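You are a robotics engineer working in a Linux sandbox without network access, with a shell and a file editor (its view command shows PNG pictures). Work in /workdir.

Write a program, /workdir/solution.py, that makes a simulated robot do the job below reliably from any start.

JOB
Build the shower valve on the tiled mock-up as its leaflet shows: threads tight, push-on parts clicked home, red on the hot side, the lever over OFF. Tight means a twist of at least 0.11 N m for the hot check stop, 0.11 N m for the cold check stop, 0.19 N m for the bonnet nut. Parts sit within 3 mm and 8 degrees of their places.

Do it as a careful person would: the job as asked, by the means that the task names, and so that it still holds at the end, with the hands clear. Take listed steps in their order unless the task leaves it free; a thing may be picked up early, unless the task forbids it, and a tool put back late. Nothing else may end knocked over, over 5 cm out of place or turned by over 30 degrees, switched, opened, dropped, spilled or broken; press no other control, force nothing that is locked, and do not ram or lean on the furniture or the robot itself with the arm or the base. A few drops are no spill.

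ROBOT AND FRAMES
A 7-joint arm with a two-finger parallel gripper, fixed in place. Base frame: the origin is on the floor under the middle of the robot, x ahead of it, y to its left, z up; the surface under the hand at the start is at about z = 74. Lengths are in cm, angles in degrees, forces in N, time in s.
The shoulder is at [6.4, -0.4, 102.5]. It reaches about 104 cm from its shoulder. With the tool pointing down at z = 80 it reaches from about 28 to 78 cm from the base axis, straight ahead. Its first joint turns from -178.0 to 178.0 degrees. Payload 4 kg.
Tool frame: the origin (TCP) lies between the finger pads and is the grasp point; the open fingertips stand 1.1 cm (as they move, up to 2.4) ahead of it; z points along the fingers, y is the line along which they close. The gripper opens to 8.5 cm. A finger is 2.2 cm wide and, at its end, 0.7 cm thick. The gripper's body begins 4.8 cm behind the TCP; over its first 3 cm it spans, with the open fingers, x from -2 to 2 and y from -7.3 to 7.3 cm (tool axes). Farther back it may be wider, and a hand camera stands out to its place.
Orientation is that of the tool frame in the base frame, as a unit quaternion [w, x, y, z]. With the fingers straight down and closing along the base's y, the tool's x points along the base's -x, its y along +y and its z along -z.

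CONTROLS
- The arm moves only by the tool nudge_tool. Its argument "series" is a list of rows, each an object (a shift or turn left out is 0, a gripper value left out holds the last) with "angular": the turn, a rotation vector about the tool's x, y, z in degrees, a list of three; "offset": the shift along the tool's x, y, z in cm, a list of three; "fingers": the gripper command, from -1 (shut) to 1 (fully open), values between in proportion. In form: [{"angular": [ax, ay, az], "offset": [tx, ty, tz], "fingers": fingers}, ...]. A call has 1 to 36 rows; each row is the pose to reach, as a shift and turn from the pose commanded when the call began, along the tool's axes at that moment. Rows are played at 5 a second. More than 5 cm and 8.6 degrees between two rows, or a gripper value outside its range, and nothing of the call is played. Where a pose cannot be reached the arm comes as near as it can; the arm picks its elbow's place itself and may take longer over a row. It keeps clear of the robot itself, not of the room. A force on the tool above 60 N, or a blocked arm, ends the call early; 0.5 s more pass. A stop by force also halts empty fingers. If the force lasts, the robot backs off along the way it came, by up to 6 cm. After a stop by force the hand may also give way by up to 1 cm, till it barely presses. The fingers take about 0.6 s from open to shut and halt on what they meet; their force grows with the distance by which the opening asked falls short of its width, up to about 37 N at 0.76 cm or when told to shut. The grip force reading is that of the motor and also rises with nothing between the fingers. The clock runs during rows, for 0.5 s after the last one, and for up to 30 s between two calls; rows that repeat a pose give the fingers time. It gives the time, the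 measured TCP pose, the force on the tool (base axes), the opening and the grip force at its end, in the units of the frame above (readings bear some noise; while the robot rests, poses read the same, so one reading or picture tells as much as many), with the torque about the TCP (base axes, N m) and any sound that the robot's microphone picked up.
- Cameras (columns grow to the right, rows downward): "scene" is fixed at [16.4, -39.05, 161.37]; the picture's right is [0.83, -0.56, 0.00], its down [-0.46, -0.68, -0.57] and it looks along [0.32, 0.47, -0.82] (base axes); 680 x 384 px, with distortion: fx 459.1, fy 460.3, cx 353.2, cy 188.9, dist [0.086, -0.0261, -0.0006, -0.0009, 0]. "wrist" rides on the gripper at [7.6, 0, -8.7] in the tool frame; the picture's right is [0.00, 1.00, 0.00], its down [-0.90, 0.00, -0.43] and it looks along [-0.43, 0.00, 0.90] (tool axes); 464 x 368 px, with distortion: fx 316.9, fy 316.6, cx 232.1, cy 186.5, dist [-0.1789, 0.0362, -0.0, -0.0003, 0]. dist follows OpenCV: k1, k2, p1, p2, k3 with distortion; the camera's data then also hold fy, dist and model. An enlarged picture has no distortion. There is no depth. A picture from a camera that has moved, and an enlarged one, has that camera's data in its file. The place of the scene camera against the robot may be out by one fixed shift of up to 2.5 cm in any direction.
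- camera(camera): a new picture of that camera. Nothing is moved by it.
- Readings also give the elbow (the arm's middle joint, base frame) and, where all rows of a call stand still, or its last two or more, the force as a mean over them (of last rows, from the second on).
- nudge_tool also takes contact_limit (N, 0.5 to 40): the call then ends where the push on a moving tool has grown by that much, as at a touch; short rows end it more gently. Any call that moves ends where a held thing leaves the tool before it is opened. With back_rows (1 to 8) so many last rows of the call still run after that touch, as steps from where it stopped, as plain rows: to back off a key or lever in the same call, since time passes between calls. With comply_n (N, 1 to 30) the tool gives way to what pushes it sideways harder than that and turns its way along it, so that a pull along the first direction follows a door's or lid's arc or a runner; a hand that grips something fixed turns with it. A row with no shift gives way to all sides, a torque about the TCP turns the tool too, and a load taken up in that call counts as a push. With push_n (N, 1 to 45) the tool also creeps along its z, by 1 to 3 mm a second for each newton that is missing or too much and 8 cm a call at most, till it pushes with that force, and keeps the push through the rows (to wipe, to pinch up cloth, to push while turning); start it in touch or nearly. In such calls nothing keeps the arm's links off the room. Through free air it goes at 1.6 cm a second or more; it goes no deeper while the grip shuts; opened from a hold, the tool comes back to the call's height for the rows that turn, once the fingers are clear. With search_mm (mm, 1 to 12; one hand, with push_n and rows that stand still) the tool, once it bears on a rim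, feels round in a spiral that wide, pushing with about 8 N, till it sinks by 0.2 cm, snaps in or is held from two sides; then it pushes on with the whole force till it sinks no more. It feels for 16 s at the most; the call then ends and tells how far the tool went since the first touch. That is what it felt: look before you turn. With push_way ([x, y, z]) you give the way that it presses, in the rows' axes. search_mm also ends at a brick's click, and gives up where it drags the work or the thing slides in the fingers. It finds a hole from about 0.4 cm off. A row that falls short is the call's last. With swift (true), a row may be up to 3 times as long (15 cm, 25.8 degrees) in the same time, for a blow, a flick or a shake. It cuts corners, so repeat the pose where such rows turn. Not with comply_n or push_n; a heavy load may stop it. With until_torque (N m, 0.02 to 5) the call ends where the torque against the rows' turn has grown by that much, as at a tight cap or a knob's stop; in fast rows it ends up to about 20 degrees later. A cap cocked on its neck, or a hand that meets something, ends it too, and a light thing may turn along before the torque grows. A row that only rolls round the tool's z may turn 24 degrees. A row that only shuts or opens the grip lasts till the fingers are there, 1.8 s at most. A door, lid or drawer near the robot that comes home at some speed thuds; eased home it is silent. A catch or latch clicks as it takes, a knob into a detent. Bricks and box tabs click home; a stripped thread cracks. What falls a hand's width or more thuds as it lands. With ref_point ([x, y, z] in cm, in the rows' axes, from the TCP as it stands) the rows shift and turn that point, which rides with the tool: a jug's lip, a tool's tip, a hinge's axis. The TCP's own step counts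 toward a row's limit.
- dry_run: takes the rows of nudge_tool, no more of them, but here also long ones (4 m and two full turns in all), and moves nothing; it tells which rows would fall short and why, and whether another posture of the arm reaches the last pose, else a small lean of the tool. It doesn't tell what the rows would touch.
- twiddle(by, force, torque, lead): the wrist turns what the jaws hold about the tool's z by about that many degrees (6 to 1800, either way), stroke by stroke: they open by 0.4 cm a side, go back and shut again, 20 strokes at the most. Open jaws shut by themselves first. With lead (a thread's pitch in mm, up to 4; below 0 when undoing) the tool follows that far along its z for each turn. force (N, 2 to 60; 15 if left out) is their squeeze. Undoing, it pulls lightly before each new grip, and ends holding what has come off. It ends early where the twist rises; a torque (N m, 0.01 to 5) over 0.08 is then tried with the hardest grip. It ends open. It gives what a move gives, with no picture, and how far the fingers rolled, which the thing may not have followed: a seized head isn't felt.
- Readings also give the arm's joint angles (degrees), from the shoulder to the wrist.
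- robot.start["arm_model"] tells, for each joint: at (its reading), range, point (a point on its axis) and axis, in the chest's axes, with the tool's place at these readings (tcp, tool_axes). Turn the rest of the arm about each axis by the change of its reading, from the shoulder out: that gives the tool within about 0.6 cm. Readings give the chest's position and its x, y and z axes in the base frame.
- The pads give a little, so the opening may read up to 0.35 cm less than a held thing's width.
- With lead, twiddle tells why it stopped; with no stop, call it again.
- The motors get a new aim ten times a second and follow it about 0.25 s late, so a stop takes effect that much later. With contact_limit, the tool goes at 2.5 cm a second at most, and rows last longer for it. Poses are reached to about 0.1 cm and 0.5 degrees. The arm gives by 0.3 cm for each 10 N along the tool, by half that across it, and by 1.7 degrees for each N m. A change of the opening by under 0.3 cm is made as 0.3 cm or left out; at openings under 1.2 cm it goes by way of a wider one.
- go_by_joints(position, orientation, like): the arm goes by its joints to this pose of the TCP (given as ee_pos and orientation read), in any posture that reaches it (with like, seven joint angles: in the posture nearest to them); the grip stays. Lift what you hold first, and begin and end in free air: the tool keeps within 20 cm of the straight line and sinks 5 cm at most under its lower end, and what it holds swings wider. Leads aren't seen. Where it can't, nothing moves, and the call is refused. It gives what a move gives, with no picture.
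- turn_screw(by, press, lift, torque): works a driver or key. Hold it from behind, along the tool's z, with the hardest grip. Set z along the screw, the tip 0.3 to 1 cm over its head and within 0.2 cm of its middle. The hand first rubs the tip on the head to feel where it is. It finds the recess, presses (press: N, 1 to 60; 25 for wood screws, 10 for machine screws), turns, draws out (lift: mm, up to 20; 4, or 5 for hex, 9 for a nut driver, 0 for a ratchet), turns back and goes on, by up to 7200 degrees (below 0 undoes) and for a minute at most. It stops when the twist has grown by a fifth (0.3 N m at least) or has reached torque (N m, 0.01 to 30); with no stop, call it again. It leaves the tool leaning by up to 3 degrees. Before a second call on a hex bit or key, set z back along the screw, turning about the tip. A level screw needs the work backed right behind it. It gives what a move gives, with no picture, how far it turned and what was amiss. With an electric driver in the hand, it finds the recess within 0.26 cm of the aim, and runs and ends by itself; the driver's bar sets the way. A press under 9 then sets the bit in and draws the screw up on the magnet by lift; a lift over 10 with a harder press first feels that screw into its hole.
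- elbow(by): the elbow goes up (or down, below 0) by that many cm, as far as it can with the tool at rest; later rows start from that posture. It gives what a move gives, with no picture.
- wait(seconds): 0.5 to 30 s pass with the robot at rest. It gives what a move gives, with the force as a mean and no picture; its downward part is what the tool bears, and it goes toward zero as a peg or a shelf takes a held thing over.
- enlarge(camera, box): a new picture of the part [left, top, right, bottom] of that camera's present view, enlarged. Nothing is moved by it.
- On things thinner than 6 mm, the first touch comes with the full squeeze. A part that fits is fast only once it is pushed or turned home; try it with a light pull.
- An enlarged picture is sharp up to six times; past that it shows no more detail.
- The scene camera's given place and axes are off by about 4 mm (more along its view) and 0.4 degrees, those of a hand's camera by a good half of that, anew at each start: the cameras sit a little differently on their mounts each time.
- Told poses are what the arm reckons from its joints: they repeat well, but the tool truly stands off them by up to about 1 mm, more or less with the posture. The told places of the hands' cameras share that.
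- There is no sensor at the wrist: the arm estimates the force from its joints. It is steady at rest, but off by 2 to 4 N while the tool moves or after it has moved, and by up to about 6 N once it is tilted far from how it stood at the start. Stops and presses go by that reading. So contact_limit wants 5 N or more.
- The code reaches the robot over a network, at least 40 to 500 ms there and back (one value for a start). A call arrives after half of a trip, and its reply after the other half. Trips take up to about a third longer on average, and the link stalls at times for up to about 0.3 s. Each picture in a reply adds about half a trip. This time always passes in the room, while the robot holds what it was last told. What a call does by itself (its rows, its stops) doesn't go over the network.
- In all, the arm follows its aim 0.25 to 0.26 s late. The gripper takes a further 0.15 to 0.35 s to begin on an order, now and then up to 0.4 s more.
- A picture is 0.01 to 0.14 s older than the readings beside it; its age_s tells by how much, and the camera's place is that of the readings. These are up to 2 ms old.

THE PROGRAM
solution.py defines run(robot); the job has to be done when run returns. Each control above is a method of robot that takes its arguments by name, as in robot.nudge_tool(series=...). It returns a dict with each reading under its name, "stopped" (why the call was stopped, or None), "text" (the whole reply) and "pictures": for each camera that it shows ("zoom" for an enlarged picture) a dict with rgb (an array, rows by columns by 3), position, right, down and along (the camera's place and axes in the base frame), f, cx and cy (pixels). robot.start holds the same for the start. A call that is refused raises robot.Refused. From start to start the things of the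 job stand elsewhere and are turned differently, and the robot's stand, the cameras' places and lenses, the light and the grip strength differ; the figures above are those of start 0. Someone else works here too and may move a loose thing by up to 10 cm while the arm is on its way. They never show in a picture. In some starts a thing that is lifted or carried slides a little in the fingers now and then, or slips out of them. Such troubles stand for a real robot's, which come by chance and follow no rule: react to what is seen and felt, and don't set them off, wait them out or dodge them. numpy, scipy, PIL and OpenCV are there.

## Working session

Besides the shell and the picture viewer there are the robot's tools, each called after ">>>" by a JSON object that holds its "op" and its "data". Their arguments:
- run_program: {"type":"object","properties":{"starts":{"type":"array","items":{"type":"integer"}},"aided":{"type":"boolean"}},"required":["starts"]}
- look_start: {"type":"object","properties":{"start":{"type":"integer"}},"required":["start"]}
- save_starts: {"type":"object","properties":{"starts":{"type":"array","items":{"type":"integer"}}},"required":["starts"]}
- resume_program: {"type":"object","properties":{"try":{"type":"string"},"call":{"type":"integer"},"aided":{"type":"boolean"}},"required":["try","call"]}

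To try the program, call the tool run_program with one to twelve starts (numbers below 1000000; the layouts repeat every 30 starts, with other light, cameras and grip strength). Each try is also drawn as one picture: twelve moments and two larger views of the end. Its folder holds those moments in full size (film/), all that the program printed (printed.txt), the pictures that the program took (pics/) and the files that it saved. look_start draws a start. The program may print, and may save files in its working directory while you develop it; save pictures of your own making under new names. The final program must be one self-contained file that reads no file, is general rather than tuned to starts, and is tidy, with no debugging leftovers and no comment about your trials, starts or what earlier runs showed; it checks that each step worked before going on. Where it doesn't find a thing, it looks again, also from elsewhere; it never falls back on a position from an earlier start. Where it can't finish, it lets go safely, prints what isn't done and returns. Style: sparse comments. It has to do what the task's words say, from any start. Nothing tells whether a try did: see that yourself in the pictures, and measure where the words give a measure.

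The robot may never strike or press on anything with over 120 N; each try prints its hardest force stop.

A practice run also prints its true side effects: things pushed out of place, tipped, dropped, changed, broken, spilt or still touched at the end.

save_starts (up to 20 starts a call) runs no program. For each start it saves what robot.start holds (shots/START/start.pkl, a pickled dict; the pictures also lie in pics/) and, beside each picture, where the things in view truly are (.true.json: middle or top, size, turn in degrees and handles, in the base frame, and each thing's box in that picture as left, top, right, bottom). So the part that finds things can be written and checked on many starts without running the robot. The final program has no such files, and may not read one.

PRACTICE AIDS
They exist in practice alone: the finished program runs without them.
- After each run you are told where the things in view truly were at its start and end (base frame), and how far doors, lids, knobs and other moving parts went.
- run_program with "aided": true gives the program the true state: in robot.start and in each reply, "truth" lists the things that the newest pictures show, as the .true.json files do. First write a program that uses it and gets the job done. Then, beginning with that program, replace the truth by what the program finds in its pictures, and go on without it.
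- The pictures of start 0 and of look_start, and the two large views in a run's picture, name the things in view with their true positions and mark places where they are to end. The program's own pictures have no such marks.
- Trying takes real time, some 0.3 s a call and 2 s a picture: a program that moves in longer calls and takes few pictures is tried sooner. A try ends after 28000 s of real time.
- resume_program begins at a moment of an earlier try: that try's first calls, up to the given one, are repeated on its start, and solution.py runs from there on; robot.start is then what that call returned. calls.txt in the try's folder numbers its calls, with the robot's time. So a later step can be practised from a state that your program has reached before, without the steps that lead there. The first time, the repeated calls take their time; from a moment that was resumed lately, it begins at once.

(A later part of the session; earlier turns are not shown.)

```bash
cd /workdir && cat src/d_arm.py
```

```text
# ---------------------------------------------------------------- the arm

GIVE_UP, GIVE_OUT = 0.03, 0.013  # cm for each N


def hand_balls(width):
    """Balls (x, y, z, radius) in the tool frame that stand for the hand; the first twelve are the fingertips."""
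    tip, half = fingertip(width), width / 2
    ends = [(x, s * (half + y), tip, 0) for s in (1, -1) for x in (-1.1, 0, 1.1) for y in (0, 0.75)]
    outline = [(0.8, half + 0.4, tip - 1.2, 0.3), (0.7, half + 1.0, tip - 1.4, 0.4), (0.7, half + 1.1, tip - 2.4, 0.5),
               (0.7, half + 1.2, tip - 3.5, 0.7), (1.0, half + 1.5, tip - 5, 1.0), (1.0, 3.9 + 0.28 * width, -5.2, 1.0),
               (0.8, 5.4 + 0.1 * width, -7.2, 1.1), (0.8, 5.0, -9.5, 1.4)]
    links = [(sx * x, sy * y, z, r) for x, y, z, r in outline for sx in (1, -1) for sy in (1, -1)]
    body = [(0, y, -6.8, 2) for y in (-2, 0, 2)] + [(0, 0, z, 4) for z in (-10, -13)]
    wrist = [(0, 0, z, 4.8) for z in (-17, -22, -27, -32)]
    fittings = [(8.3, 0, -10.4, 2), (5.5, 0, -12, 1.3), (6, 2.5, -16.5, 2.5), (6, -2.5, -16.5, 2.5), (-4.3, 0, -11, 2.2)]
    return np.array(ends + links + body + wrist + fittings, float)


def moved(balls, p, R):
    return np.column_stack([balls[:, :3] @ R.T + p, balls[:, 3]])


def block(middle, yaw, half_u, half_v, radius, top):
    """Something in the way, as a rounded box that stands on the bench."""
    return [middle[0], middle[1], *heading(yaw)[:2], half_u, half_v, radius, top]


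def plan_gaps(points, blocks):
    x, y, c, s, half_u, half_v, radius, _ = blocks.T
    dx, dy = points[..., 0, None] - x, points[..., 1, None] - y
    u, v = abs(dx * c + dy * s) - half_u, abs(dy * c - dx * s) - half_v
    return np.hypot(np.maximum(u, 0), np.maximum(v, 0)) + np.minimum(np.maximum(u, v), 0) - radius


def clearances(balls, blocks):
    """The least gap to each block."""
    side, over = plan_gaps(balls, blocks), balls[:, 2, None] - blocks[:, 7]
    gaps = np.hypot(np.maximum(side, 0), np.maximum(over, 0)) + np.minimum(np.maximum(side, over), 0)
    return (gaps - balls[:, 3, None]).min(0)


def lift_needed(balls, blocks, margin):
    """How far the balls have to rise to keep this margin to everything."""
    side, room = np.maximum(plan_gaps(balls, blocks), 0), balls[:, 3, None] + margin
    tops = np.where(side < room, blocks[:, 7] + np.sqrt(np.maximum(room ** 2 - side ** 2, 0)), 0)
    return (np.maximum(tops.max(1), BENCH + room[:, 0]) - balls[:, 2]).max()


class Arm:
    def __init__(self, robot):
        self.robot, self.reply = robot, robot.start
        self.reach = Reach(robot.start)
        self.p, self.R = self.measured()
        self.shift, self.error = np.zeros(3), np.zeros(6)
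        self.load = None
        self.held_width = 0.0
        self.sounds = ""
        self.lens = View(robot.start["pictures"]["wrist"])

    @property
    def width(self):
        return min(max(self.reply["gripper_width"], 0), 8.5)

    def measured(self):
        w, *xyz = self.reply["orientation"]
        return np.array(self.reply["ee_pos"]), Rotation.from_quat([*xyz, w]).as_matrix()

    def call(self, name, **arguments):
        try:
            self.reply = getattr(self.robot, name)(**arguments)
        except self.robot.Refused as refusal:
            raise Trouble(f"{name} was refused: {refusal}") from refusal
        self.sounds += " ".join(line for line in self.reply["text"].splitlines() if line.startswith("heard"))
        log_call(self, name, arguments)  # DBG
        if self.reply["stopped"] or name == "twiddle" or "push_n" in arguments or "out of reach" in self.reply["text"]:
            self.p, self.R = self.measured()
        if self.load is not None and ("left the tool" in str(self.reply["stopped"]) or self.width < self.held_width - 0.7):
            self.load = None
            raise Dropped("the part slipped out of the fingers")
        return self.reply

    def play(self, poses, **options):
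        """Runs through the poses; tells whether a touch that was asked for ended it."""
        while poses:
            count = min(len(poses), 36)
            turns = [rotvec(self.R.T @ R) for _, R in poses[:count]]
            count = next((i + 1 for i, w in enumerate(turns) if np.linalg.norm(w) > 150), count)
            rows = [{"offset": (self.R.T @ (p - self.p)).tolist(), "angular": w.tolist()}
                    for (p, _), w in zip(poses[:count], turns)]
            before = self.p, self.R
            self.p, self.R = poses[count - 1]
            try:
                reply = self.call("nudge_tool", series=rows, **options)
            except Trouble as trouble:
                if not isinstance(trouble, Dropped):
                    self.p, self.R = before
                raise
            if reply["stopped"]:
                if "contact_limit" in options and "as much as was asked" in reply["stopped"]:
                    return True
                if "left the tool" in reply["stopped"]:
                    return self.line(*poses[-1], step=1, **options)
                raise Trouble(reply["stopped"])
            if np.linalg.norm(self.measured()[0] - poses[count - 1][0]) > 0.4:
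                self.p, self.R = self.measured()
                if "out of reach" in reply["text"] and np.linalg.norm(self.p - poses[count - 1][0]) > 1:
                    raise Trouble("the arm fell short of its aim")
            poses = poses[count:]
        return False

    def line(self, p, R=None, step=2.5, rest=0, **options):
        R = self.R if R is None else R
        w = rotvec(R @ self.R.T)
        count = max(1, math.ceil(max(np.linalg.norm(p - self.p) / step, np.linalg.norm(w) / 7)))
        poses = [(self.p + s * (p - self.p), turn(w, s) @ self.R) for s in np.arange(1, count + 1) / count]
        return self.play(poses + poses[-1:] * rest, **options)

    def touch(self, p, step=0.4):
        """Feels its way toward p; tells whether something stopped it. The force reading jumps, so a stop has to repeat."""
        last = None
        for _ in range(6):
            if not self.line(p, step=step, contact_limit=7) or np.linalg.norm(self.p - p) < 0.15:
                return False
            if last is not None and np.linalg.norm(self.p - last) < 0.15:
                break
            last = self.p
        return True

    def push(self, forces):
        """Bears down with each force in turn till something snaps; gives the height reached.

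        The arm gives upward and outward under the load, and the rows take that back.
        """
        outward, upward, last = self.R.T @ heading(self.reach.azimuth(self.p)) * GIVE_OUT, self.R[2] * GIVE_UP, 0
        for force in forces:
            if last and "snap" in self.sounds:
                break
            shift, options = (outward, {"push_n": force, "push_way": (-self.R[2]).tolist()}) if force <= 45 else (outward + upward, {})
            self.call("nudge_tool", series=[{"offset": (shift * (last - force) * s).tolist()} for s in (0.6, 1, 1, 1, 1)], **options)
            last = force
            print("DBG push", force, self.reply["ee_pos"], self.reply["contact_force"], self.sounds)
        z = self.measured()[0][2]
        self.call("nudge_tool", series=[{"offset": ((outward + upward) * last * s).tolist()} for s in (0.5, 1)])
        self.p, self.R = self.measured()
        return z

    def rise(self, z):
        """Straight up; after a push the arm first has to give back what it gave."""
        for _ in range(2):
            if self.p[2] < z - 0.1:
                self.line(at_height(self.p, z), step=1.2)

    def settle(self, p, R):
        """Goes to a pose close by and takes out what the arm misses it by."""
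        self.line(p, R, step=1, rest=1)
        for _ in range(2):
            self.p, self.R = self.measured()
            if np.linalg.norm((self.p - p)[:2]) < 0.05 and np.linalg.norm(rotvec(self.R.T @ R)) < 0.4:
                break
            self.line(p, R, rest=1)

    def fingers(self, width):
        self.call("nudge_tool", series=[{"fingers": float(np.clip(width / 4.25 - 1, -1, 1))}])

    def release(self, width):
        self.load = None
        self.fingers(width)

    def balls(self):
        hand = hand_balls(self.width)
        return hand if self.load is None else np.vstack([hand, np.pad(self.load.skin, ((0, 0), (0, 1)))])

    def route(self, start, goal, blocks, margin):
        """Poses round the shoulder from start to goal, over what is in the way but low with a load; None if out of reach."""
        reach, balls = self.reach, self.balls()
        ends = np.array([[reach.azimuth(p), reach.radius(p), p[2], *hand_angles(R)] for p, R in (start, goal)])
        ends[:, 3] = wrap(ends[:, 3] - ends[:, 0])
        if start[0] is self.p:
            ends[0, 3] += 360 * round((self.reply["joint angles"][6] - ends[0, 3]) / 360)
        span = abs(ends[1] - ends[0])
        count = 2 + int(max(np.linalg.norm(goal[0] - start[0]) / 2, (span[0] + span[3:].sum()) / 7))
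        poses, heights = [], []
        for azimuth, radius, z, roll, tilt, bank in np.linspace(*ends, count):
            poses.append((at_height(reach.shoulder + radius * heading(azimuth), z), hand_axes(azimuth + roll, tilt, bank)))
            lowest = z if self.load is None or len(poses) in (1, count) else ends[:, 2].min()
            heights.append(max(lowest, z + lift_needed(moved(balls, *poses[-1]), blocks, margin)))
        index = np.arange(count)
        heights = (np.array(heights) - 1.5 * np.maximum(abs(index - index[:, None]) - 2, 0)).max(1)
        poses = [(at_height(p, z), R) for (p, R), z in zip(poses, heights)]
        if min(reach.room(*pose) for pose in poses[1:]) < min(-3, reach.room(*start) - 3):
            return None
        return poses + [goal]

    def travel(self, p, R, blocks, margin=2.0):
        here, goal = (self.p, self.R), (p, R)
        poses = self.route(here, goal, blocks, margin)
        for radius, z in itertools.product((50, 42), (max(p[2], self.p[2]), 96)):
            if poses is None:
                azimuth = (self.reach.azimuth(p) + self.reach.azimuth(self.p)) / 2
                via = at_height(self.reach.shoulder + radius * heading(azimuth), z), hand_axes(azimuth)
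                first, second = self.route(here, via, blocks, margin), self.route(via, goal, blocks, margin)
                poses = first and second and first[:-1] + second
        if poses is None:
            raise Trouble("there is no way there")
        poses = resampled([here] + poses, 3 if self.load is None else 1.8) + [goal]
        turned = np.cumsum([0] + [np.linalg.norm(rotvec(b[1] @ a[1].T)) for a, b in zip(poses, poses[1:])])
        legs = turned * math.ceil(turned[-1] / 100) // (turned[-1] + 1)
        for leg in np.unique(legs):
            self.play([pose for pose, own in zip(poses, legs) if own == leg])
            if abs(self.reply["joint angles"][2]) > 22:
                self.call("elbow", by=30)

    def untangle(self):
        """Brings the arm into the posture that the plans count on."""
        wanted = self.reach.joints(self.p, self.R)
        if abs(wanted[0] - self.reply["joint angles"][0]) > 90:
            self.call("go_by_joints", position=self.reply["ee_pos"], orientation=self.reply["orientation"], like=wanted.tolist())
            self.p, self.R = self.measured()

    def look(self, site, p=None, size=None):
        """A picture of the hand camera: all of it, or enlarged to show this size round a point."""
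        if p is None:
            picture = self.robot.camera(camera="wrist")["pictures"]["wrist"]
        else:
            self.lens.origin, self.lens.axes = self.p + self.R @ LENS, self.R @ LENS_AXES
            half = self.lens.size * np.clip(size / self.lens.pixel(p) / self.lens.size[1], 1 / 6, 1) / 2
            middle = np.clip(self.lens.project(p), half, self.lens.size - half)
            box = np.r_[middle - half, middle + half].round().astype(int).tolist()
            picture = self.robot.enlarge(camera="wrist", box=box)["pictures"]["zoom"]
        view = View(picture).mount(self.shift, self.error)
        view.reading, view.opening, view.site = self.measured()[0], self.width, site
        log_view(self, view, picture)  # DBG
        return view


def resampled(poses, step):
    """The same way in even steps that a row may take."""
    turns = [rotvec(b[1] @ a[1].T) for a, b in zip(poses, poses[1:])]
    lengths = [max(np.linalg.norm(b[0] - a[0]) / step, np.linalg.norm(w) / 7.5, 1e-6)
               for a, b, w in zip(poses, poses[1:], turns)]
    marks = np.r_[0, np.cumsum(lengths)]
    rows = []
    for mark in np.linspace(0, marks[-1], math.ceil(marks[-1]) + 1)[1:]:
        i = min(np.searchsorted(marks, mark) - 1, len(turns) - 1)
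        share = (mark - marks[i]) / lengths[i]
        rows.append((poses[i][0] + share * (poses[i + 1][0] - poses[i][0]), turn(turns[i], share) @ poses[i][1]))
    return rows


def camera_pose(target, distance, yaw, tilt):
    """The hand's pose from which the camera looks straight at the target."""
    R = hand_axes(yaw, tilt)
    return target - R @ (LENS + LENS_AXES[:, 2] * distance), R
```

```bash
cd /workdir && cat src/f_job.py
```

```text
# ---------------------------------------------------------------- the job

SEARCH_ORDER = [PLATE, CARTRIDGE, NUT, RING, HOT_STOP, COLD_STOP, CAP, LEVER, SLEEVE, SPLINE]
SURVEY = [(8, -30), (-22, -30), (-22, -2), (-20, 26), (10, 26), (8, -3)]
WIDER_SURVEY = [(-8, 34), (-8, 10), (-32, 12), (-32, -16), (-8, -18), (-8, -46), (20, -40), (16, -14), (18, 14), (22, 36)]
GOOD = 0.33


class Job:
    def __init__(self, robot):
        self.robot, self.arm = robot, Arm(robot)
        self.reach = self.arm.reach
        self.site = None
        self.doubted, self.views = [], []

    def go(self, p, R, margin=2.0):
        held = self.arm.load and self.arm.load.kind
        self.arm.travel(p, R, self.site.blocks(held), margin)

    def view_from(self, pose, target=None, size=None):
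        self.go(*pose)
        if self.arm.width < 8.2:
            self.arm.fingers(8.5)
        return self.arm.look(self.site, target, size)

    def close_view(self, part, along=None):
        span = part.kind.span
        return self.view_from(vantage(self.reach, self.site, part.middle, max(20, 1.7 * span), along), part.middle, span + 5)

    def overview(self, target):
        pose = camera_pose(target, 42, self.site.yaw, LENS_TILT)
        if strain(self.reach, *pose, hand_balls(8.5), self.site.blocks(), 3) > 2:
            pose = vantage(self.reach, self.site, target, 38)
        return self.view_from(pose)

    # -------- finding things

    def find_mockup(self):
        arm, scene = self.arm, View(self.robot.start["pictures"]["scene"])
        arm.rise(103)
        arm.untangle()
        score, middle, yaw = spot_mockup(scene)
        aims = [middle] * int(score > 0.5) + [at_height(self.reach.shoulder + 58 * heading(a), TILE) for a in (0, -45, 45)]
        for aim in aims:
            try:
                arm.travel(*camera_pose(aim, 34, self.reach.azimuth(aim) + 90, 0), Site(aim, 0).mockup)
                score, middle, yaw = spot_mockup(arm.look(None))
                if score > 0.6:
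                    return self.calibrate(middle, yaw)
            except Trouble as trouble:
                print(f"looking for the mock-up: {trouble}")
        raise GiveUp("the mock-up was not found")

    def calibrate(self, middle, yaw):
        arm, self.site = self.arm, Site(middle, yaw)
        TAG[0] = "calib"  # DBG
        views = [self.view_from(camera_pose(self.site.at(u, v, TILE), distance, yaw + roll, tilt))
                 for u, v, distance, roll, tilt in [(0, 0, 26, 90, 0), (1, 9, 15, 90, 0), (1, -9, 15, 90, 0), (-4, -14, 36, 0, 20),
                                                    (0, 0, 24, 0, 0), (-4, 14, 36, 0, 20), (1, 9, 15, -90, 0), (1, -9, 15, -90, 0)]]
        middle, yaw, arm.shift, arm.error = fit_mockup(views, middle, yaw)
        pickle.dump((middle, yaw, arm.shift, arm.error), open("mock.pkl", "wb"))  # DBG
        self.site = Site(middle, yaw)
        spots = np.array([self.site.at(u, v, TILE) for u in (-6, 6) for v in (-6, -3, 3, 6)])
        self.site.tile = np.median([sample(view.log, view.project(spots)) for view in views[3:6]], axis=(0, 1))

    def candidates(self, view, kind, rests, levels):
        found = [part for level in levels for rest in rests
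                 for part in sightings(view, kind, rest, level, self.site.open_at(level, kind))]
        return [part for part in found if not self.ruled_out(part)]

    def all_candidates(self, view, kind, levels):
        found = self.candidates(view, kind, kind.rests, levels)
        if kind is PLATE and all(part.score < 1.5 * GOOD for part in found):
            found += leaning_plates(view)
        return found

    def ruled_out(self, part):
        others = [other for other in self.site.loose.values() if other.kind not in (part.kind, PLATE)]
        return any(np.linalg.norm(other.middle - part.middle) < 1.6 for other in others + self.doubted)

    def survey(self):
        """Looks over the bench for the leaflet and the parts, and closer at those that are not plain to see."""
        site, unsure = self.site, []
        TAG[0] = "survey"  # DBG
        views = [self.overview(site.at(u, v)) for u, v in SURVEY]
        site.leaflet = find_leaflet(views, site.middle, site.yaw)

        def best_place(kind):
            found = [part for view in views for part in self.candidates(view, kind, kind.rests[:1], [BENCH])]
            return max(found, default=None, key=lambda part: part.score * sum(
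                other.score ** 2 for other in found if np.linalg.norm(other.middle - part.middle) < 1))

        for kind in SEARCH_ORDER:
            part = best_place(kind)
            log_part("survey", kind, part)  # DBG
            if part and (part.score > 1.5 * GOOD or part.evidence > 12):
                site.loose[kind] = part
            else:
                unsure.append(kind)
        site.loose.update((kind, part) for kind in unsure if (part := best_place(kind)))
        for kind in unsure:
            try:
                self.locate(kind, site.middle)
            except (GiveUp, Trouble) as trouble:
                print(f"survey: {trouble}")

    def inspect(self, guess):
        """Two close looks at where the part should be; gives it as it lies there, or None."""
        kind, level = guess.kind, min(self.site.levels(), key=lambda z: abs(z - guess.hull[:, 2].min()))
        TAG[0] = "inspect " + kind.name  # DBG
        views = self.views = [self.close_view(guess)]

        def turned(part, rests, step):
            return [match_resting(views, kind.resting(rest, part.middle, yaw, level), 1.0, 1)
                    for rest in rests if kind.span < 8 for yaw in range(0, 360, step if rest[0] % 180 else 360)]

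        found = self.all_candidates(views[0], kind, [level]) + [match_resting(views, guess, 0.6)]
        if level > BENCH or guess.leans:
            found.append(match_free(views, guess, 1, 30))
        part = likeliest(found)
        log_part("first", kind, part, found)  # DBG
        if part.score < 0.8 * GOOD:
            return None
        found += turned(part, kind.rests, 45)
        part = likeliest(found)
        views.append(self.close_view(part, part.axis))
        found = [other for other in found if np.linalg.norm(other.middle - part.middle) < 2 and other.score > 0.4 * part.score]
        found = [match_resting(views, other, 0.6, 1) for other in distinct(found)]
        part = likeliest(found)
        if level > BENCH or part.leans or part.score < 1.5 * GOOD:
            found += turned(part, [(tip, 0) for tip in (30, 60, 120, 150)], 60)
            leaning = likeliest(match_free(views, other, 2.5, 30) for other in distinct(found)[:3])
            found.append(leaning)  # DBG
            if part.leans or leaning.evidence > 1.15 * part.evidence + 2 and np.abs(leaning.hull - part.hull)[:, 2].max() > 0.4:
                part = leaning
        log_part("inspect", kind, part, found)  # DBG
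        return part if part.score > GOOD * (1.2 if part.leans else 1) else None

    def locate(self, kind, near):
        """Finds the part: where it was last, then round about there, then all over the bench."""
        site, self.doubted = self.site, []
        last = site.loose.get(kind)
        part = last and self.inspect(last)
        if not part:
            site.loose.pop(kind, None)
            near = at_height(last.middle if last else near, BENCH)
            aims = [near]
            for places in (SURVEY, WIDER_SURVEY):
                aims += sorted((site.at(u, v) for u, v in places), key=lambda p: np.linalg.norm(p - near))
            part = self.search(kind, aims)
        site.loose[kind] = part
        return part

    def search(self, kind, aims):
        for aim in aims:
            try:
                TAG[0] = "search " + kind.name  # DBG
                found = self.all_candidates(self.overview(aim), kind, self.site.levels())
                TAG[0] = "zoom " + kind.name  # DBG
                found = [match_resting([self.arm.look(self.site, guess.middle, kind.span + 5)], guess, 0.6)
                         for guess in distinct(found)[:4] if guess.score > 0.7 * GOOD]
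                for guess in distinct(found):
                    log_part("sight", kind, guess)  # DBG
                    if guess.score > 0.9 * GOOD and not self.ruled_out(guess):
                        part = self.inspect(guess)
                        if part:
                            return part
                        self.doubted.append(guess)
            except Trouble as trouble:
                print(f"looking for the {kind.name}: {trouble}")
                self.back_off()
        raise GiveUp(f"the {kind.name} was not found")

    # -------- moving parts

    def pick(self, part):
        """Takes the part; tells how it is to be set down first, if it cannot go straight to its seat."""
        arm, kind = self.arm, part.kind
        grasp, rest = plan_move(self.reach, self.site, part)
        tips = moved(hand_balls(grasp.opening), grasp.p, grasp.R)[:12, 2].min()
        back = grasp.away * (part.hull[:, 2].max() + 1.2 - tips) / grasp.away[2]
        self.go(grasp.p + back, grasp.R, margin=1.0)
        arm.fingers(grasp.opening)
        TAG[0] = "hover " + kind.name  # DBG
        view = arm.look(self.site, part.middle, kind.span + 3)
        seen = match_resting([view] + self.views, part, 0.3)
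        there, nearby = match_resting([view], seen, 0.05, 0), match_resting([view], seen, 1.5)
        log_part("hover", kind, seen, [there, nearby, nearby, replace(nearby, evidence=99)])  # DBG
        moved_on = np.linalg.norm(nearby.middle - seen.middle) > 0.4 and nearby.score > max(there.score + 0.15, GOOD)
        if moved_on or there.score < 0.5 * GOOD + 0.15 * part.score:
            raise Trouble("it is not where it was")
        swing = turn(UP, bearing(seen.axis) - bearing(part.axis) if part.slanted else 0)
        p, R, part = seen.middle + swing @ (grasp.p - part.middle), swing @ grasp.R, seen
        arm.settle(p + back, R)
        if arm.touch(p, step=0.5):
            raise Trouble("the fingers met something on their way down")
        arm.settle(p, R)
        arm.fingers(0)
        if arm.width < 0.5 or rest != AS_HELD and abs(arm.width - grasp.width + 0.05) > 0.35:
            raise Trouble(f"the jaws closed to {arm.width:.1f} cm")
        arm.load, arm.held_width, arm.sounds = grasp.held, arm.width, ""
        if kind.keyed and rest != AS_HELD:
            spin = angle_about(grasp.held.axis, grasp.held.R[:, 0], part.into(p, R).R[:, 0])
            arm.load = grasp.held.shifted(0, grasp.held.axis * spin)
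        del self.site.loose[kind]
        if arm.line(arm.p + UP * 2.5, step=0.8, contact_limit=30):
            self.let_go()
            raise Trouble("it does not lift")
        return rest

    def see_load(self):
        """Measures how the part sits in the fingers; tells whether it has shifted there."""
        arm, held = self.arm, self.arm.load
        TAG[0] = "held " + held.kind.name  # DBG
        view = arm.look(self.site, held.out_of(arm.p, arm.R).middle, held.kind.span + 3.5)
        part, jaws = held.out_of(*view.tool), view.tool[1][:, 1]
        across = unit(np.cross(jaws, part.middle - view.origin))
        frame, spin = np.array([across, jaws, np.cross(across, jaws)]), [part.axis * 10] * held.kind.keyed
        near = match([view], part, frame * [[0.3], [0.1], [0.08]], [jaws * 3] + spin)
        far = match([view], part, frame * [[1.8], [0.1], [1.5]], [jaws * 35] + spin, starts=5)
        log_held(held, view, near.into(*view.tool), far.into(*view.tool))  # DBG
        slid = np.linalg.norm(far.middle - part.middle) > 0.35 or far.axis @ part.axis < 0.997
        seen = far if slid and far.evidence > 1.15 * near.evidence + 0.5 else near
        if seen.score > 0.8 * GOOD:
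            arm.load = seen.into(*view.tool)
        return np.abs(arm.load.hull - held.hull).max() > 0.35

    def foot(self):
        return self.arm.load.out_of(*self.arm.measured()).p[2]

    def lower(self, goal, lift):
        """Brings the held part over the goal and lowers it from there till it touches."""
        p, R = hand_for(self.arm.load, goal)
        self.arm.settle(p + UP * lift, R)
        self.arm.touch(p - UP * 0.25, step=0.3)

    def let_go(self):
        arm = self.arm
        part = self.site.loose[arm.load.kind] = arm.load.out_of(*arm.measured())
        arm.release(arm.held_width + 0.9)
        return part

    def goal(self, rest):
        arm = self.arm
        spots = self.site.free_spots(self.reach, arm.load.kind, arm.p)
        goals = (setting(self.reach, self.site, arm.load, arm.held_width, rest, spots, slack)[1] for slack in (0, 0.35))
        return next((goal for goal in goals if goal), None)

    def set_down(self, rest):
        """Puts the held part on the bench: in this rest if the hand allows it, else in another or just as it is held."""
        arm, kind = self.arm, self.arm.load.kind
        for _ in range(3):
            goal = rest != AS_HELD and (self.goal(rest) or self.goal(UPRIGHT) or self.goal(kind.lying))
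            if not goal:
                spot = self.site.free_spots(self.reach, kind, arm.p)[0]
                goal = arm.load.out_of(spot + UP * arm.balls()[:, 2].max(), hand_axes(self.reach.azimuth(spot)))
            p, R = hand_for(arm.load, goal)
            self.go(p + UP * 2, R, margin=1.5)
            if rest == AS_HELD or not self.see_load():
                break
        self.lower(goal, 2)
        self.let_go()
        arm.line(arm.p + UP * (kind.height + 1), step=1.5)

    def bring_over_seat(self, lift):
        """Gives the goal that the part then hangs over; None if the hand holds it in a way that does not allow that."""
        arm, site = self.arm, self.site
        for _ in range(3):
            goal = self.goal(None)
            if goal is None:
                break
            p, R = hand_for(arm.load, goal)
            p, (u, v) = p + UP * lift, site.place(arm.p)
            beside = p + heading(site.yaw) * math.copysign(8, u)
            if PLATE not in site.built and max(abs(u), abs(v)) > TILE_HALF and arm.load.kind.span < 4:
                if strain(self.reach, beside, R, arm.balls(), site.blocks()) < 2:
                    self.go(beside, R, margin=1.5)
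            self.go(p, R, margin=0.9)
            if not self.see_load():
                break
        return goal

    def set_in(self):
        """Sets the held part on its seat and lets go; False if it does not go in."""
        arm, site, kind = self.arm, self.site, self.arm.load.kind
        entry, clear = TILE + kind.entry, site.top + 1.0
        for reach in (3, 4, 5):
            goal = self.bring_over_seat(clear - entry)
            if goal is None:
                return False
            self.lower(goal, clear - entry)
            print("DBG short", round(self.foot() - entry, 2), arm.sounds)
            if self.foot() > entry + 0.3:
                arm.call("nudge_tool", series=[{"offset": [0, 0, 0]}] * 3, push_n=14, search_mm=reach, push_way=(-arm.R[2]).tolist())
                print("DBG searched", round(self.foot() - entry, 2), arm.sounds)
            if self.foot() <= entry + 0.3:
                self.let_go()
                return True
            arm.rise(arm.p[2] + clear - self.foot())
        return False

    # -------- making parts fast

    def stand_over(self, kind, opening, tips):
        """The upright hand's pose over the seated part, with its fingertips at this height when at this opening."""
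        site = self.site
        p = at_height(site.seat(kind, 0).p, tips + fingertip(opening))
        blocks, now = np.vstack([site.blocks(kind), *site.built[kind].blocks(1)]), hand_angles(self.arm.R)[0]
        yaw = min(now + np.arange(-180, 180, 15),
                  key=lambda a: abs(a - now) / 200 + strain(self.reach, p, hand_axes(a), hand_balls(opening), blocks))
        return p, hand_axes(yaw)

    def hover(self, p, R, opening):
        arm, p = self.arm, at_height(p, self.site.top + 3.2)
        arm.rise(p[2])
        self.go(p, R, margin=0.5)
        if abs(arm.width - opening) > 0.3:
            arm.fingers(opening)
        arm.settle(p, R)

    def screw(self, kind, by, torque):
        """Turns the seated part; tells whether the twist rose to the torque."""
        arm, width = self.arm, kind.grips[0][2]
        p, R = self.stand_over(kind, width, TILE + kind.entry + kind.floor + 0.3)
        if np.linalg.norm(rotvec(R @ arm.R.T)) > 6 or np.linalg.norm(arm.p - p) > 1.5:
            self.hover(p, R, width + 1.2)
            if arm.touch(p, step=0.5):
                raise Trouble("the fingers met something on their way down")
        arm.settle(p, R)
        for _ in range(3):
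            reply = arm.call("twiddle", by=by, lead=math.copysign(1.5, by), torque=torque)
            print("DBG twiddle", round(p[2] - arm.p[2], 2), reply["stopped"], reply["text"].splitlines()[-1][:200])
            if reply["stopped"] or by < 0:
                break
        if arm.width < width + 0.4:
            arm.fingers(width + 0.9)
        arm.rise(self.site.top + 3.2)
        return "rose to the torque" in str(reply["stopped"])

    def press(self, kind, forces):
        """Feels for the seated part with the fingertips and bears on it; gives the height of its foot over the tile."""
        arm, (opening, height) = self.arm, kind.press
        p, R = self.stand_over(kind, opening, TILE + kind.entry + height + 0.6)
        self.hover(p, R, opening)
        above = TILE + height + fingertip(arm.width)
        arm.touch(at_height(p, above + kind.home - 0.7), step=0.3)
        foot = arm.measured()[0][2] - above
        print("DBG touch", round(foot, 2))
        if forces and kind.home - 0.4 < foot < kind.entry + 0.45:
            foot = arm.push(forces) - above
            print("DBG foot", round(foot, 2))
        arm.rise(self.site.top + 3.2)
        return foot

    def fasten(self, kind):
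        """Screws or presses the seated part home and checks that it is there."""
        arm, site = self.arm, self.site
        site.built[kind] = site.seat(kind, kind.entry)
        del site.loose[kind]
        if kind.keyed:
            arm.rise(site.top + 3.2)
            TAG[0] = "twist " + kind.name  # DBG
            seen = match_resting([self.close_view(site.built[kind])], site.built[kind], 0.6)
            log_part("twist", kind, seen)  # DBG
            if seen.score > GOOD and site.twist(seen) > 4.5:
                raise Trouble(f"it is turned by {site.twist(seen):.0f} degrees")
        tight = not kind.torque or self.screw(kind, 1500, kind.torque)
        foot = self.press(kind, () if kind.torque else (15, 25, 35, 45, 54) if kind.clicks else (10, 20))
        home = abs(foot - kind.home) < 0.25
        if kind.torque and not (tight and home):
            if foot < kind.entry + 0.4:
                self.screw(kind, -1200, 2 * kind.torque)
            raise Trouble("it did not come tight at its place")
        if not home or kind.clicks and "snap" not in arm.sounds:
            raise Trouble("it did not go home")
        site.built[kind] = site.seat(kind, kind.home)

    def back_off(self):
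        arm = self.arm
        arm.p, arm.R = arm.measured()
        try:
            if arm.load is None and arm.reply["grip_force"] > 5 and arm.width > 0.5:
                arm.fingers(arm.width + 1)
            arm.rise(arm.p[2] + 4)
        except Trouble as trouble:
            print(f"backing off: {trouble}")

    def install(self, kind):
        arm, site, near, tries_on_seat = self.arm, self.site, self.site.middle, 0
        for _ in range(14):
            try:
                if arm.load is not None:
                    self.set_down(UPRIGHT)
                part = self.locate(kind, near)
                if tries_on_seat > 1 or not site.seats(part):
                    rest, tries_on_seat = self.pick(part), 0
                    if rest or not self.set_in():
                        self.set_down(rest or UPRIGHT)
                        continue
                tries_on_seat += 1
                return self.fasten(kind)
            except Trouble as trouble:
                print(f"{kind.name}: {trouble}")
                near = arm.measured()[0]
                if kind in site.built:
                    site.loose[kind] = site.built.pop(kind)
                self.back_off()
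        raise GiveUp(f"the {kind.name} would not go in")

    def withdraw(self):
        """Puts down what is still held and takes the hand away from the work."""
        arm = self.arm
        for _ in range(2):
            try:
                if arm.load is not None:
                    self.set_down(UPRIGHT)
                if self.site:
                    p = self.site.at(-18, 0, 104)
                    self.go(p, hand_axes(self.reach.azimuth(p)))
                return
            except Trouble as trouble:
                print(f"withdrawing: {trouble}")
                self.back_off()


def run(robot):
    robot = Spy(robot)  # DBG
    job, to_do = Job(robot), list(STEPS)
    try:
        job.find_mockup()
        job.survey()
        while to_do:
            print("DBG ==", to_do[0].name, job.arm.reply["time_s"])
            job.install(to_do[0])
            to_do.pop(0)
    except (GiveUp, Trouble) as reason:
        print(f"Stopped: {reason}. Not done: {', '.join(kind.name for kind in to_do)}.")
    else:
        print("The valve is built.")
    job.withdraw()
```

```bash
cd /workdir && cat src/b_parts.py src/c_view.py
```

```text
# ---------------------------------------------------------------- the parts

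class Lathe:
    """A turned body. Its profile runs round its section, outside up, in rows of radius, height and the paint from there on."""

    def __init__(self, profile, p=(0, 0, 0), R=np.eye(3)):
        self.p, self.R = np.array(p, float), R
        self.corners = np.array([row[:2] for row in profile], float)
        self.paints = [row[2] if len(row) > 2 else None for row in profile]
        self.runs = np.roll(self.corners, -1, axis=0) - self.corners
        self.normals = unit(self.runs[:, ::-1] * [1, -1])
        section = np.zeros((500, 1000), np.uint8)
        outlines = [np.int32((self.corners * (side, 1) * 50 + (500, 10)).round()) for side in (1, -1)]
        for outline in outlines:
            cv2.fillPoly(section, [outline], 1)
        self.section = cv2.erode(section, np.ones((5, 5)))[:, 500:] > 0

    def round(self, rh, angles):
        r, h = np.moveaxis(np.asarray(rh), -1, 0)
        return np.stack(np.broadcast_arrays(r * np.cos(angles), r * np.sin(angles), h), -1) @ self.R.T

    def edges(self, eye):
        """Points on the rims that face the eye and on the outline seen from it, each with its piece of the edge."""
        rows, local = [], (eye - self.p) @ self.R
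        for i, corner in enumerate(self.corners):
            if corner[0] > 0:
                angles = np.linspace(0, 2 * np.pi, int(16 + 10 * corner[0] ** 0.7), endpoint=False)
                points = self.round(corner, angles) + self.p
                facing = [(self.round(n, angles) * unit(eye - points)).sum(1) for n in self.normals[[i - 1, i]]]
                pieces = self.round((corner[0] * angles[1], 0), angles + np.pi / 2)
                rows.append(np.hstack([points, pieces])[np.max(facing, axis=0) > 0.04])
        for corner, run, normal in zip(self.corners, self.runs, self.normals):
            lean = (normal @ corner - normal[1] * local[2]) / max(normal[0] * math.hypot(*local[:2]), 1e-6)
            if run[1] > 0.4 and abs(lean) < 0.95:
                for angle in math.atan2(local[1], local[0]) + math.acos(lean) * np.array([1, -1]):
                    shares = np.linspace(0, 1, int(4 + 2.5 * run[1]))[1:-1, None]
                    points = self.round(corner + shares * run, angle) + self.p
                    rows.append(np.hstack([points, np.broadcast_to(self.round(run / len(shares), angle), points.shape)]))
        return np.vstack(rows)

    def patches(self, eye):
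        """Points on the painted faces that the eye looks at, each with its paint's number."""
        rows = [np.zeros((0, 4))]
        for corner, run, normal, paint in zip(self.corners, self.runs, self.normals, self.paints):
            length = np.linalg.norm(run)
            if paint and length > 0.22:
                angles = np.linspace(0, 2 * np.pi, 14, endpoint=False)
                for share in np.linspace(0, 1, int(3 + length))[1:-1] ** (2 if corner[0] == -run[0] else 1):
                    points = self.round(corner + share * run, angles) + self.p
                    facing = (self.round(normal, angles) * unit(eye - points)).sum(1) > 0.4
                    rows.append(np.column_stack([points, np.full(14, list(PAINTS).index(paint))])[facing])
        return np.vstack(rows)

    def skin(self, spacing):
        rings = [corner + share * run for corner, run in zip(self.corners, self.runs)
                 for share in np.arange(0, 1, spacing / np.linalg.norm(run))]
        return np.vstack([self.round(ring, np.linspace(0, 2 * np.pi, int(9 + 6 * ring[0] / spacing))) for ring in rings]) + self.p

    def blocks(self, p, R):
        axis = R @ self.R[:, 2]
        flat = math.hypot(*axis[:2])
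        for corner, run in zip(self.corners, self.runs):
            if run[1] > 0.35:
                radius, middle = corner[0] + max(run[0], 0), p + R @ self.p + axis * (corner[1] + run[1] / 2)
                top = middle[2] + abs(axis[2]) * (run[1] / 2 + 0.1) + flat * radius
                rounding = abs(axis[2]) * radius
                yield block(middle, bearing(axis), flat * (run[1] / 2 + 0.2), radius - rounding, rounding, top)

    def holds(self, points):
        local = (points - self.p) @ self.R
        rows, columns = local[..., 2] * 50 + 10.5, np.hypot(local[..., 0], local[..., 1]) * 50 + 0.5
        return self.section[np.clip(rows, 0, 499).astype(int), np.minimum(columns, 499).astype(int)]


UPRIGHT, LYING, AS_HELD = (0, 0), (90, 0), "as held"


@dataclass(eq=False)
class Kind:
    """A part as built in: z is its axis, x its handle or the way to OFF, and the origin lies under its foot."""
    name: str
    bodies: list
    grips: tuple = ()      # from which height to which the jaws may take it, its width there, and the end they may not pass
    floor: float = 0.0     # the fingertips stay this far over its foot when it is set in
    entry: float = 0.0     # its foot over the tile when it is set in
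    home: float = 0.0      # its foot over the tile at the end
    press: tuple = ()      # the opening and the height with which the fingertips bear on it
    torque: float = 0.0    # for threads, in N m
    clicks: bool = False
    side: float = 0.0      # from the valve's middle toward HOT
    rests: tuple = (UPRIGHT, LYING, (180, 0))  # the ways it can lie, as tipped by and spun by; the usual one first

    def __post_init__(self):
        angles = np.linspace(0, 2 * np.pi, 12, endpoint=False)
        self.hull = np.vstack([b.round(c, angles) + b.p for b in self.bodies for c in b.corners if c[0] > 0])
        self.radius, self.height = self.bodies[0].corners.max(0)
        self.keyed = len(self.bodies) > 1
        self.lying = (90, 90) if self.keyed else LYING
        self.span = 2 * np.linalg.norm(self.hull - UP * self.height / 2, axis=1).max()
        self.skin = np.vstack([body.skin(min(self.span / 12, 0.8)) for body in self.bodies])

    def resting(self, rest, middle, yaw, level):
        """The part in one of its rests on a level top."""
        R = turn(UP, yaw) @ turn([0, 1, 0], rest[0]) @ turn(UP, rest[1])
        return Part(self, at_height(middle - R[:, 2] * self.height / 2, level - (self.hull @ R[2]).min()), R)


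@dataclass(eq=False)
class Part:
    kind: Kind
    p: np.ndarray
    R: np.ndarray
    score: float = 0.0     # how well it agreed with the pictures, up to 1
    evidence: float = 0.0  # the same, summed along its edges

    @property
    def axis(self):
        return self.R[:, 2]

    @property
    def middle(self):
        return self.p + self.axis * self.kind.height / 2

    @property
    def hull(self):
        return self.kind.hull @ self.R.T + self.p

    @property
    def skin(self):
        return self.kind.skin @ self.R.T + self.p

    @property
    def slanted(self):
        return abs(self.axis[2]) < 0.995

    @property
    def leans(self):
        """Whether it lies in none of its rests."""
        return all(abs(math.cos(math.radians(tip)) - self.axis[2]) > 1e-6 for tip, _ in self.kind.rests)

    def shifted(self, move, spin):
        R = turn(spin, 1) @ self.R
        return Part(self.kind, self.middle + move - R[:, 2] * self.kind.height / 2, R)

    def squared_to(self, R):
        """A round part spun about its axis so that its y lies along the jaws and its x points away from the hand."""
        if self.kind.keyed:
            return self
        x = R[:, 2] if abs(R[:, 1] @ self.axis) > 0.9 else unit(np.cross(R[:, 1], self.axis))
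        x = x if x @ R[:, 2] > -1e-6 else -x
        return Part(self.kind, self.p, np.column_stack([x, np.cross(self.axis, x), self.axis]))

    def out_of(self, p, R):
        """From the axes of a frame to those that the frame is given in."""
        return replace(self, p=p + R @ self.p, R=R @ self.R)

    def into(self, p, R):
        return self.out_of(-p @ R, R.T)

    def blocks(self, first=0):
        return [row for body in self.kind.bodies[first:] for row in body.blocks(self.p, self.R)]

    def hides(self, points, eye):
        local, steps = (points - self.p) @ self.R, np.arange(0.07, min(self.kind.span + 1, 10), 0.12)
        rays = local[:, None] + steps[:, None] * unit((eye - self.p) @ self.R - local)[:, None]
        return np.any([body.holds(rays).any(1) for body in self.kind.bodies], axis=0)

    def seen_from(self, eye, others=()):
        """Edge points, their pieces of edge, painted points and their paints, less those that it or the others hide."""
        def clear(rows):
            rows = np.vstack(rows)
            points = rows[:, :3] @ self.R.T + self.p
            free = ~np.any([part.hides(points, eye) for part in (self, *others)], axis=0)
            return points[free], rows[free, 3:]

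        bodies, local = self.kind.bodies, (eye - self.p) @ self.R
        edges, pieces = clear([body.edges(local) for body in bodies])
        patches, paints = clear([body.patches(local) for body in bodies])
        return edges, pieces @ self.R.T, patches, paints[:, 0].astype(int)


def check_stop(name, paint, side):
    body = Lathe([(0, 0.9), (0.62, 0.9), (0.62, 0, "brass"), (1.05, 0, "brass"), (1.05, 1.07, paint), (1.06, 1.89, paint),
                  (0.98, 2.01, paint), (0, 2.01)])
    return Kind(name, [body], grips=[(0.6, 1.9, 2.1, 0)], floor=0.5, entry=-0.1, home=-0.6, press=(0, 2.0),
                torque=0.18, side=side)


def dot(paint, y):
    return Lathe([(1.0, 0, paint), (0, 0)], (0, y, 1.95))


# Against the tile, in logarithms: red over green, green over blue, green; then how far each may be off.
PAINTS = {"red": (1.32, 0.19, -0.95, 0.4, 0.3, 0.8), "blue": (-0.26, -0.53, -0.45, 0.3, 0.35, 0.8),
          "orange": (0.88, 0.8, -0.55, 0.2, 0.4, 0.8), "brass": (0.54, 0.92, -0.5, 0.18, 0.4, 0.8),
          "white": (0.22, 0.06, 0.28, 0.13, 0.13, 0.36), "black": (0.25, 0.05, -1.15, 0.22, 0.22, 0.6),
          "chrome": (0.25, 0.15, -0.2, 0.4, 0.4, 1.2)}
VALVE = Kind("valve body", [Lathe([(0, 0), (2.6, 0), (2.6, 1.8), (2.1, 1.8), (2.1, 3.2), (1.8, 3.2), (1.8, 0.2), (0, 0.2)])],
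             home=-2.0)
HOT_STOP = check_stop("hot check stop", "red", STUD_V)
COLD_STOP = check_stop("cold check stop", "blue", -STUD_V)
CARTRIDGE = Kind(
    "mixer cartridge",
    [Lathe([(0, 0, "white"), (1.57, 0, "white"), (1.75, 0.2, "white"), (1.75, 0.73, "black"), (1.75, 0.88, "white"),
            (1.75, 1.93, "black"), (1.75, 2.08, "white"), (1.75, 4.44, "white"), (0.47, 4.5, "brass"),
            (0.45, 8.46, "brass"), (0, 8.46)])],
    grips=[(2.6, 4.4, 3.5, 0), (5.0, 7.2, 0.9, -1)], floor=1.6, entry=0.1, home=-1.8, press=(1.7, 4.5), clicks=True,
    rests=(LYING, UPRIGHT))
NUT = Kind(
    "bonnet nut",
    [Lathe([(2.17, 0), (2.34, 0, "brass"), (2.34, 2.68, "brass"), (1.18, 2.68), (1.18, 2.38, "brass"), (2.17, 2.38)])],
    grips=[(0.6, 2.6, 4.65, 0)], floor=0.6, entry=0.85, home=0.4, press=(2.8, 2.7), torque=0.3)
RING = Kind(
    "scald limit ring",
    [Lathe([(0.54, 0.15), (0.69, 0, "orange"), (1.05, 0, "orange"), (1.05, 1.6, "orange"), (0.69, 1.6), (0.54, 1.45)])],
    grips=[(0.2, 1.5, 2.1, 0)], floor=0.6, entry=2.7, home=2.7, press=(1.3, 1.6), rests=(UPRIGHT, LYING))
SLEEVE = Kind(
    "chrome sleeve",
    [Lathe([(2.42, 0), (2.62, 0, "chrome"), (2.62, 4.7), (2.44, 5.0, "chrome"), (1.19, 5.0), (1.19, 4.7), (2.42, 4.7)])],
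    grips=[(2.2, 4.8, 5.2, 0), (0.2, 2.8, 5.2, 0)], floor=2.0, entry=-0.2, home=-0.2, press=(3.0, 5.0))
PLATE = Kind(
    "trim plate",
    [Lathe([(2.69, 1.4), (7.0, 1.4), (8.2, 0), (8.5, 0), (8.5, 0.8), (6.92, 1.92), (2.93, 1.92), (2.93, 3.3), (2.69, 3.3)]),
     dot("red", -5.0), dot("blue", 5.0)],
    grips=[(2.1, 3.25, 5.85, -1)], floor=2.2, entry=0.0, home=0.0, press=(7.0, 2.0), rests=(UPRIGHT,))
SPLINE = Kind(
    "handle spline",
    [Lathe([(0, 1.6), (0.52, 1.6), (0.52, 0.13), (0.65, 0, "black"), (0.9, 0, "black"), (0.9, 2.05, "black"),
            (0.75, 2.2, "black"), (0, 2.2)])],
    grips=[(0.3, 2.05, 1.8, 0)], floor=0.1, entry=5.2, home=5.1, press=(0, 2.2), clicks=True,
    rests=(LYING, UPRIGHT, (180, 0)))
LEVER = Kind(
    "lever",
    [Lathe([(0.95, 2.2), (0.95, 0, "chrome"), (1.99, 0, "chrome"), (1.99, 3.25), (1.79, 3.6, "chrome"), (0.75, 3.6),
            (0.62, 3.45), (0.62, 2.2)]),
     Lathe([(0, 0), (0.62, 0, "chrome"), (0.62, 6.45), (0, 6.45)], (2.0, 0, 2.8), turn([0, 1, 0], 90))],
    grips=[(0.8, 3.2, 4.0, 0), (0.2, 1.9, 4.0, 1)], floor=0.8, entry=5.15, home=5.0, press=(1.6, 3.6), clicks=True,
    rests=(UPRIGHT, (180, 0), (90, 80), (90, -80)))
CAP = Kind(
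    "index cap",
    [Lathe([(0, 0, "white"), (0.52, 0, "white"), (0.56, 0.68, "white"), (0.98, 0.68), (1.1, 0.8, "white"), (1.1, 1.39),
            (0.98, 1.51, "white"), (0, 1.51)])],
    grips=[(0.7, 1.4, 2.2, 0)], floor=0.8, entry=8.15, home=8.0, press=(0, 1.5), clicks=True,
    rests=(UPRIGHT, (180, 0), (51, 0), LYING))
STEPS = [HOT_STOP, COLD_STOP, CARTRIDGE, NUT, RING, SLEEVE, PLATE, SPLINE, LEVER, CAP]


# ---------------------------------------------------------------- pictures

class View:
    """A picture and the place it was taken from. Camera axes are the columns right, down, along."""

    def __init__(self, picture):
        self.rgb = picture["rgb"].astype(np.float32)
        self.told = np.array(picture["position"]), np.column_stack([picture[k] for k in ("right", "down", "along")])
        self.origin, self.axes = self.told
        self.f = np.array([picture["f"], picture.get("fy", picture["f"])])
        self.middle = np.array([picture["cx"], picture["cy"]]) - 0.5
        self.dist = np.array(picture.get("dist", np.zeros(5)), float)
        self.size = np.array(self.rgb.shape[1::-1])
        self.log = np.log(self.rgb + 12)
        self.fields = {}

    def mount(self, shift, error):
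        """Corrects the told place by a shift in base axes and an error (move, turn) in the camera's axes."""
        origin, axes = self.told
        self.origin = origin - shift + axes @ error[:3]
        self.axes = axes @ turn(error[3:], 1)
        R = axes @ LENS_AXES.T
        self.tool = origin - shift - R @ LENS, R
        return self

    def project(self, points):
        local = (points - self.origin) @ self.axes
        xy = local[..., :2] / np.maximum(local[..., 2:], 0.1)
        if self.dist.any():
            k1, k2, p1, p2, _ = self.dist
            x, y = xy[..., 0], xy[..., 1]
            r2 = np.minimum(x * x + y * y, 1.5)
            skew = np.stack([2 * p1 * x * y + p2 * (r2 + 2 * x * x), p1 * (r2 + 2 * y * y) + 2 * p2 * x * y], -1)
            xy = xy * (1 + k1 * r2 + k2 * r2 * r2)[..., None] + np.clip(skew, -0.01, 0.01)
        return xy * self.f + self.middle

    def on_plane(self, uv, z):
        xy = (np.asarray(uv, float) - self.middle) / self.f
        xy = cv2.undistortPoints(xy.reshape(-1, 1, 2), np.eye(3), self.dist).reshape(xy.shape)
        rays = xy @ self.axes[:, :2].T + self.axes[:, 2]
        return self.origin + rays * (z - self.origin[2]) / rays[..., 2:]

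    def inside(self, uv, border=2):
        return ((uv > border) & (uv < self.size - 1 - border)).all(-1)

    def pixel(self, p):
        """The size of a pixel at that point."""
        return (p - self.origin) @ self.axes[:, 2] / self.f[0]

    def normals(self, points, pieces):
        uv = self.project(points)
        along = unit(self.project(points + 0.1 * pieces) - uv)
        return uv, along[..., ::-1] * [1, -1]

    def shows(self, points):
        """Which points are in the picture and neither behind the fingers nor behind the mock-up."""
        x, y, z = np.moveaxis((points - self.tool[0]) @ self.tool[1] - LENS, -1, 0)
        seen = self.inside(self.project(points))
        for face in (1.3, 0, -1.3):
            share = (LENS[0] - face) / np.maximum(-x, 1e-6)
            out, back = abs(y * share) - self.opening / 2, fingertip(self.opening) - LENS[2] - z * share
            seen &= ~((share < 1) & (back > -0.2) & (out > -0.1) & (out < 1.1 + 0.5 * back))
        share = (TILE - points[..., 2:]) / (self.origin[2] - points[..., 2:])
        u, v = abs(self.site.place(points + share * (self.origin - points)))
        return seen & ((share[..., 0] < 0.03) | (np.maximum(u, v) > TILE_HALF) | (u < SLOT_U) & (v < SLOT_V))

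    def field(self, sigma):
        sigma = round(max(sigma, 0.8), 1)
        if sigma not in self.fields:
            self.fields[sigma] = edge_field(self.rgb, sigma)
        return self.fields[sigma]


def sample(image, uv):
    uv = np.asarray(uv, np.float32)
    flat = uv.reshape(-1, 2)
    flat = np.resize(flat, (len(flat) // 256 + 1, 256, 2))
    values = cv2.remap(image, flat, None, cv2.INTER_LINEAR, borderMode=cv2.BORDER_REPLICATE)
    return values.reshape(-1, *image.shape[2:])[:uv.size // 2].reshape(uv.shape[:-1] + image.shape[2:])


def blur(image, sigma):
    return cv2.GaussianBlur(image, (0, 0), sigma)


def peak(values, steps):
    """The place and height of each row's highest value, between the steps."""
    i = np.clip(values.argmax(1), 1, len(steps) - 2)
    a, b, c = (values[np.arange(len(values)), i + k] for k in (-1, 0, 1))
    shift = np.clip((a - c) / np.minimum(2 * (a - 2 * b + c), -1e-9), -1, 1)
    return steps[i] + shift * (steps[1] - steps[0]), np.where(b >= np.maximum(a, c), b, 0)


def spot_mockup(view):
    """The rough place and turn of the tiled top, and how well it matches."""
    cell, corner = 0.5, np.array([-20.0, -100.0])
    grid = np.stack(np.meshgrid(np.arange(260), np.arange(400), indexing="ij"), -1) * cell + corner
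    uv = view.project(np.dstack([grid, np.full(grid.shape[:2], TILE)]))
    red, green, blue = np.moveaxis(sample(view.log, uv) * view.inside(uv)[..., None], -1, 0)
    teal = np.clip((green - red) / 0.07, 0, 1) * np.clip((green - blue) / 0.04 + 3, 0, 1)
    x, y = np.mgrid[-36:37, -36:37] * cell
    best = (-1.0,)
    for yaw in range(0, 180, 3):
        c, s, _ = heading(yaw)
        u, v = abs(x * c + y * s), abs(y * c - x * s)
        slot, far = (u < SLOT_U) & (v < SLOT_V), np.maximum(u, v)
        tile, rim = (far < TILE_HALF) & ~slot, (far > TILE_HALF) & (far < TILE_HALF + 2)
        kernel = tile / tile.sum() - 0.4 * slot / slot.sum() - 0.4 * rim / rim.sum()
        score = cv2.filter2D(teal, -1, kernel.astype(np.float32))
        best = max(best, (float(score.max()), int(score.argmax()), yaw))
    score, index, yaw = best
    middle = at_height(grid.reshape(-1, 2)[index], TILE)
    labels = middle + np.outer([LABEL_V, -LABEL_V], heading(yaw + 90))
    hot, cold = sample(blur(view.log[..., 0] - view.log[..., 2], 0.5 / view.pixel(middle)), view.project(labels))
    return score * (abs(hot - cold) > 0.25), middle, yaw if hot > cold else yaw - 180


def find_label(view, middle, yaw, side):
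    """Where the HOT (side 1) or the COLD (side -1) label lies in the picture; None if it is not seen whole."""
    u, v = heading(yaw), heading(yaw + 90)
    place = at_height(middle, TILE + 0.03) + side * LABEL_V * v
    steps = np.arange(-70, 71) * 0.05
    grid = place + steps[:, None, None] * u + steps[:, None] * v
    ink = sample(view.rgb[..., 1 - side] - view.rgb[..., 1], view.project(grid))
    inside, around = (cv2.boxFilter(ink, -1, size) for size in ((61, 29), (65, 45)))
    i, j = np.add(np.unravel_index((inside - around)[35:-35, 25:-25].argmax(), (71, 91)), (35, 25))
    place = grid[i, j]
    if not view.shows(place + np.array([a * u + b * v for a in (-1.2, 1.2) for b in (-2, 2)])).all():
        return None
    ink, steps = blur(view.rgb[..., 1 - side] - view.rgb[..., 1], 0.8), np.linspace(-0.4, 0.4, 41)
    for across, along, half, length in [(u, v, 0.7, 1.2), (v, u, 1.5, 0.45)] * 2:
        line = place + np.linspace(-length, length, 15)[:, None] * along
        sides = np.array([sample(ink, view.project(line + s * (half + steps[:, None, None]) * across)).mean(1) for s in (1, -1)])
        offsets, falls = peak(-np.gradient(ndimage.gaussian_filter1d(sides, 25 * view.pixel(place)), axis=1), steps)
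        if falls.min() <= 0 or abs(offsets.mean()) > 0.12 or np.ptp(sides, axis=1).min() < 25:
            return None
        place = place + across * (offsets[0] - offsets[1]) / 2
    return view.project(place)


def fit_mockup(views, middle, yaw):
    """Fits the mock-up's place and the hand camera's mounting error to the labels as seen from several sides."""
    shift = np.median([v.mount(np.zeros(3), np.zeros(6)).tool[0] - v.reading for v in views], axis=0)

    def misfit(x, found):
        rows = [(view.mount(shift, x[3:]).on_plane(uv, TILE + 0.03) - side * LABEL_V * heading(x[2] + 90))[:2] - x[:2]
                for view, side, uv in found]
        return np.concatenate(rows + [x[3:] * 0.1])

    x = np.r_[middle[:2], yaw, np.zeros(6)]
    for scale in (0.3, 0.1):
        found = [(view, side, find_label(view.mount(shift, x[3:]), x, x[2], side)) for view in views for side in (1, -1)]
        found = [row for row in found if row[2] is not None]
        fit = least_squares(misfit, x, args=(found,), loss="cauchy", f_scale=scale)
        x = fit.x
    print("DBG fit", x.round(2), len(found), np.sqrt(np.mean(fit.fun[:-6] ** 2)).round(3))
    if (abs(fit.fun[:-6]) < 0.1).sum() < 14:
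        raise Trouble("the labels do not fit their pictures")
    return at_height(x, TILE), x[2], shift, x[3:]
```

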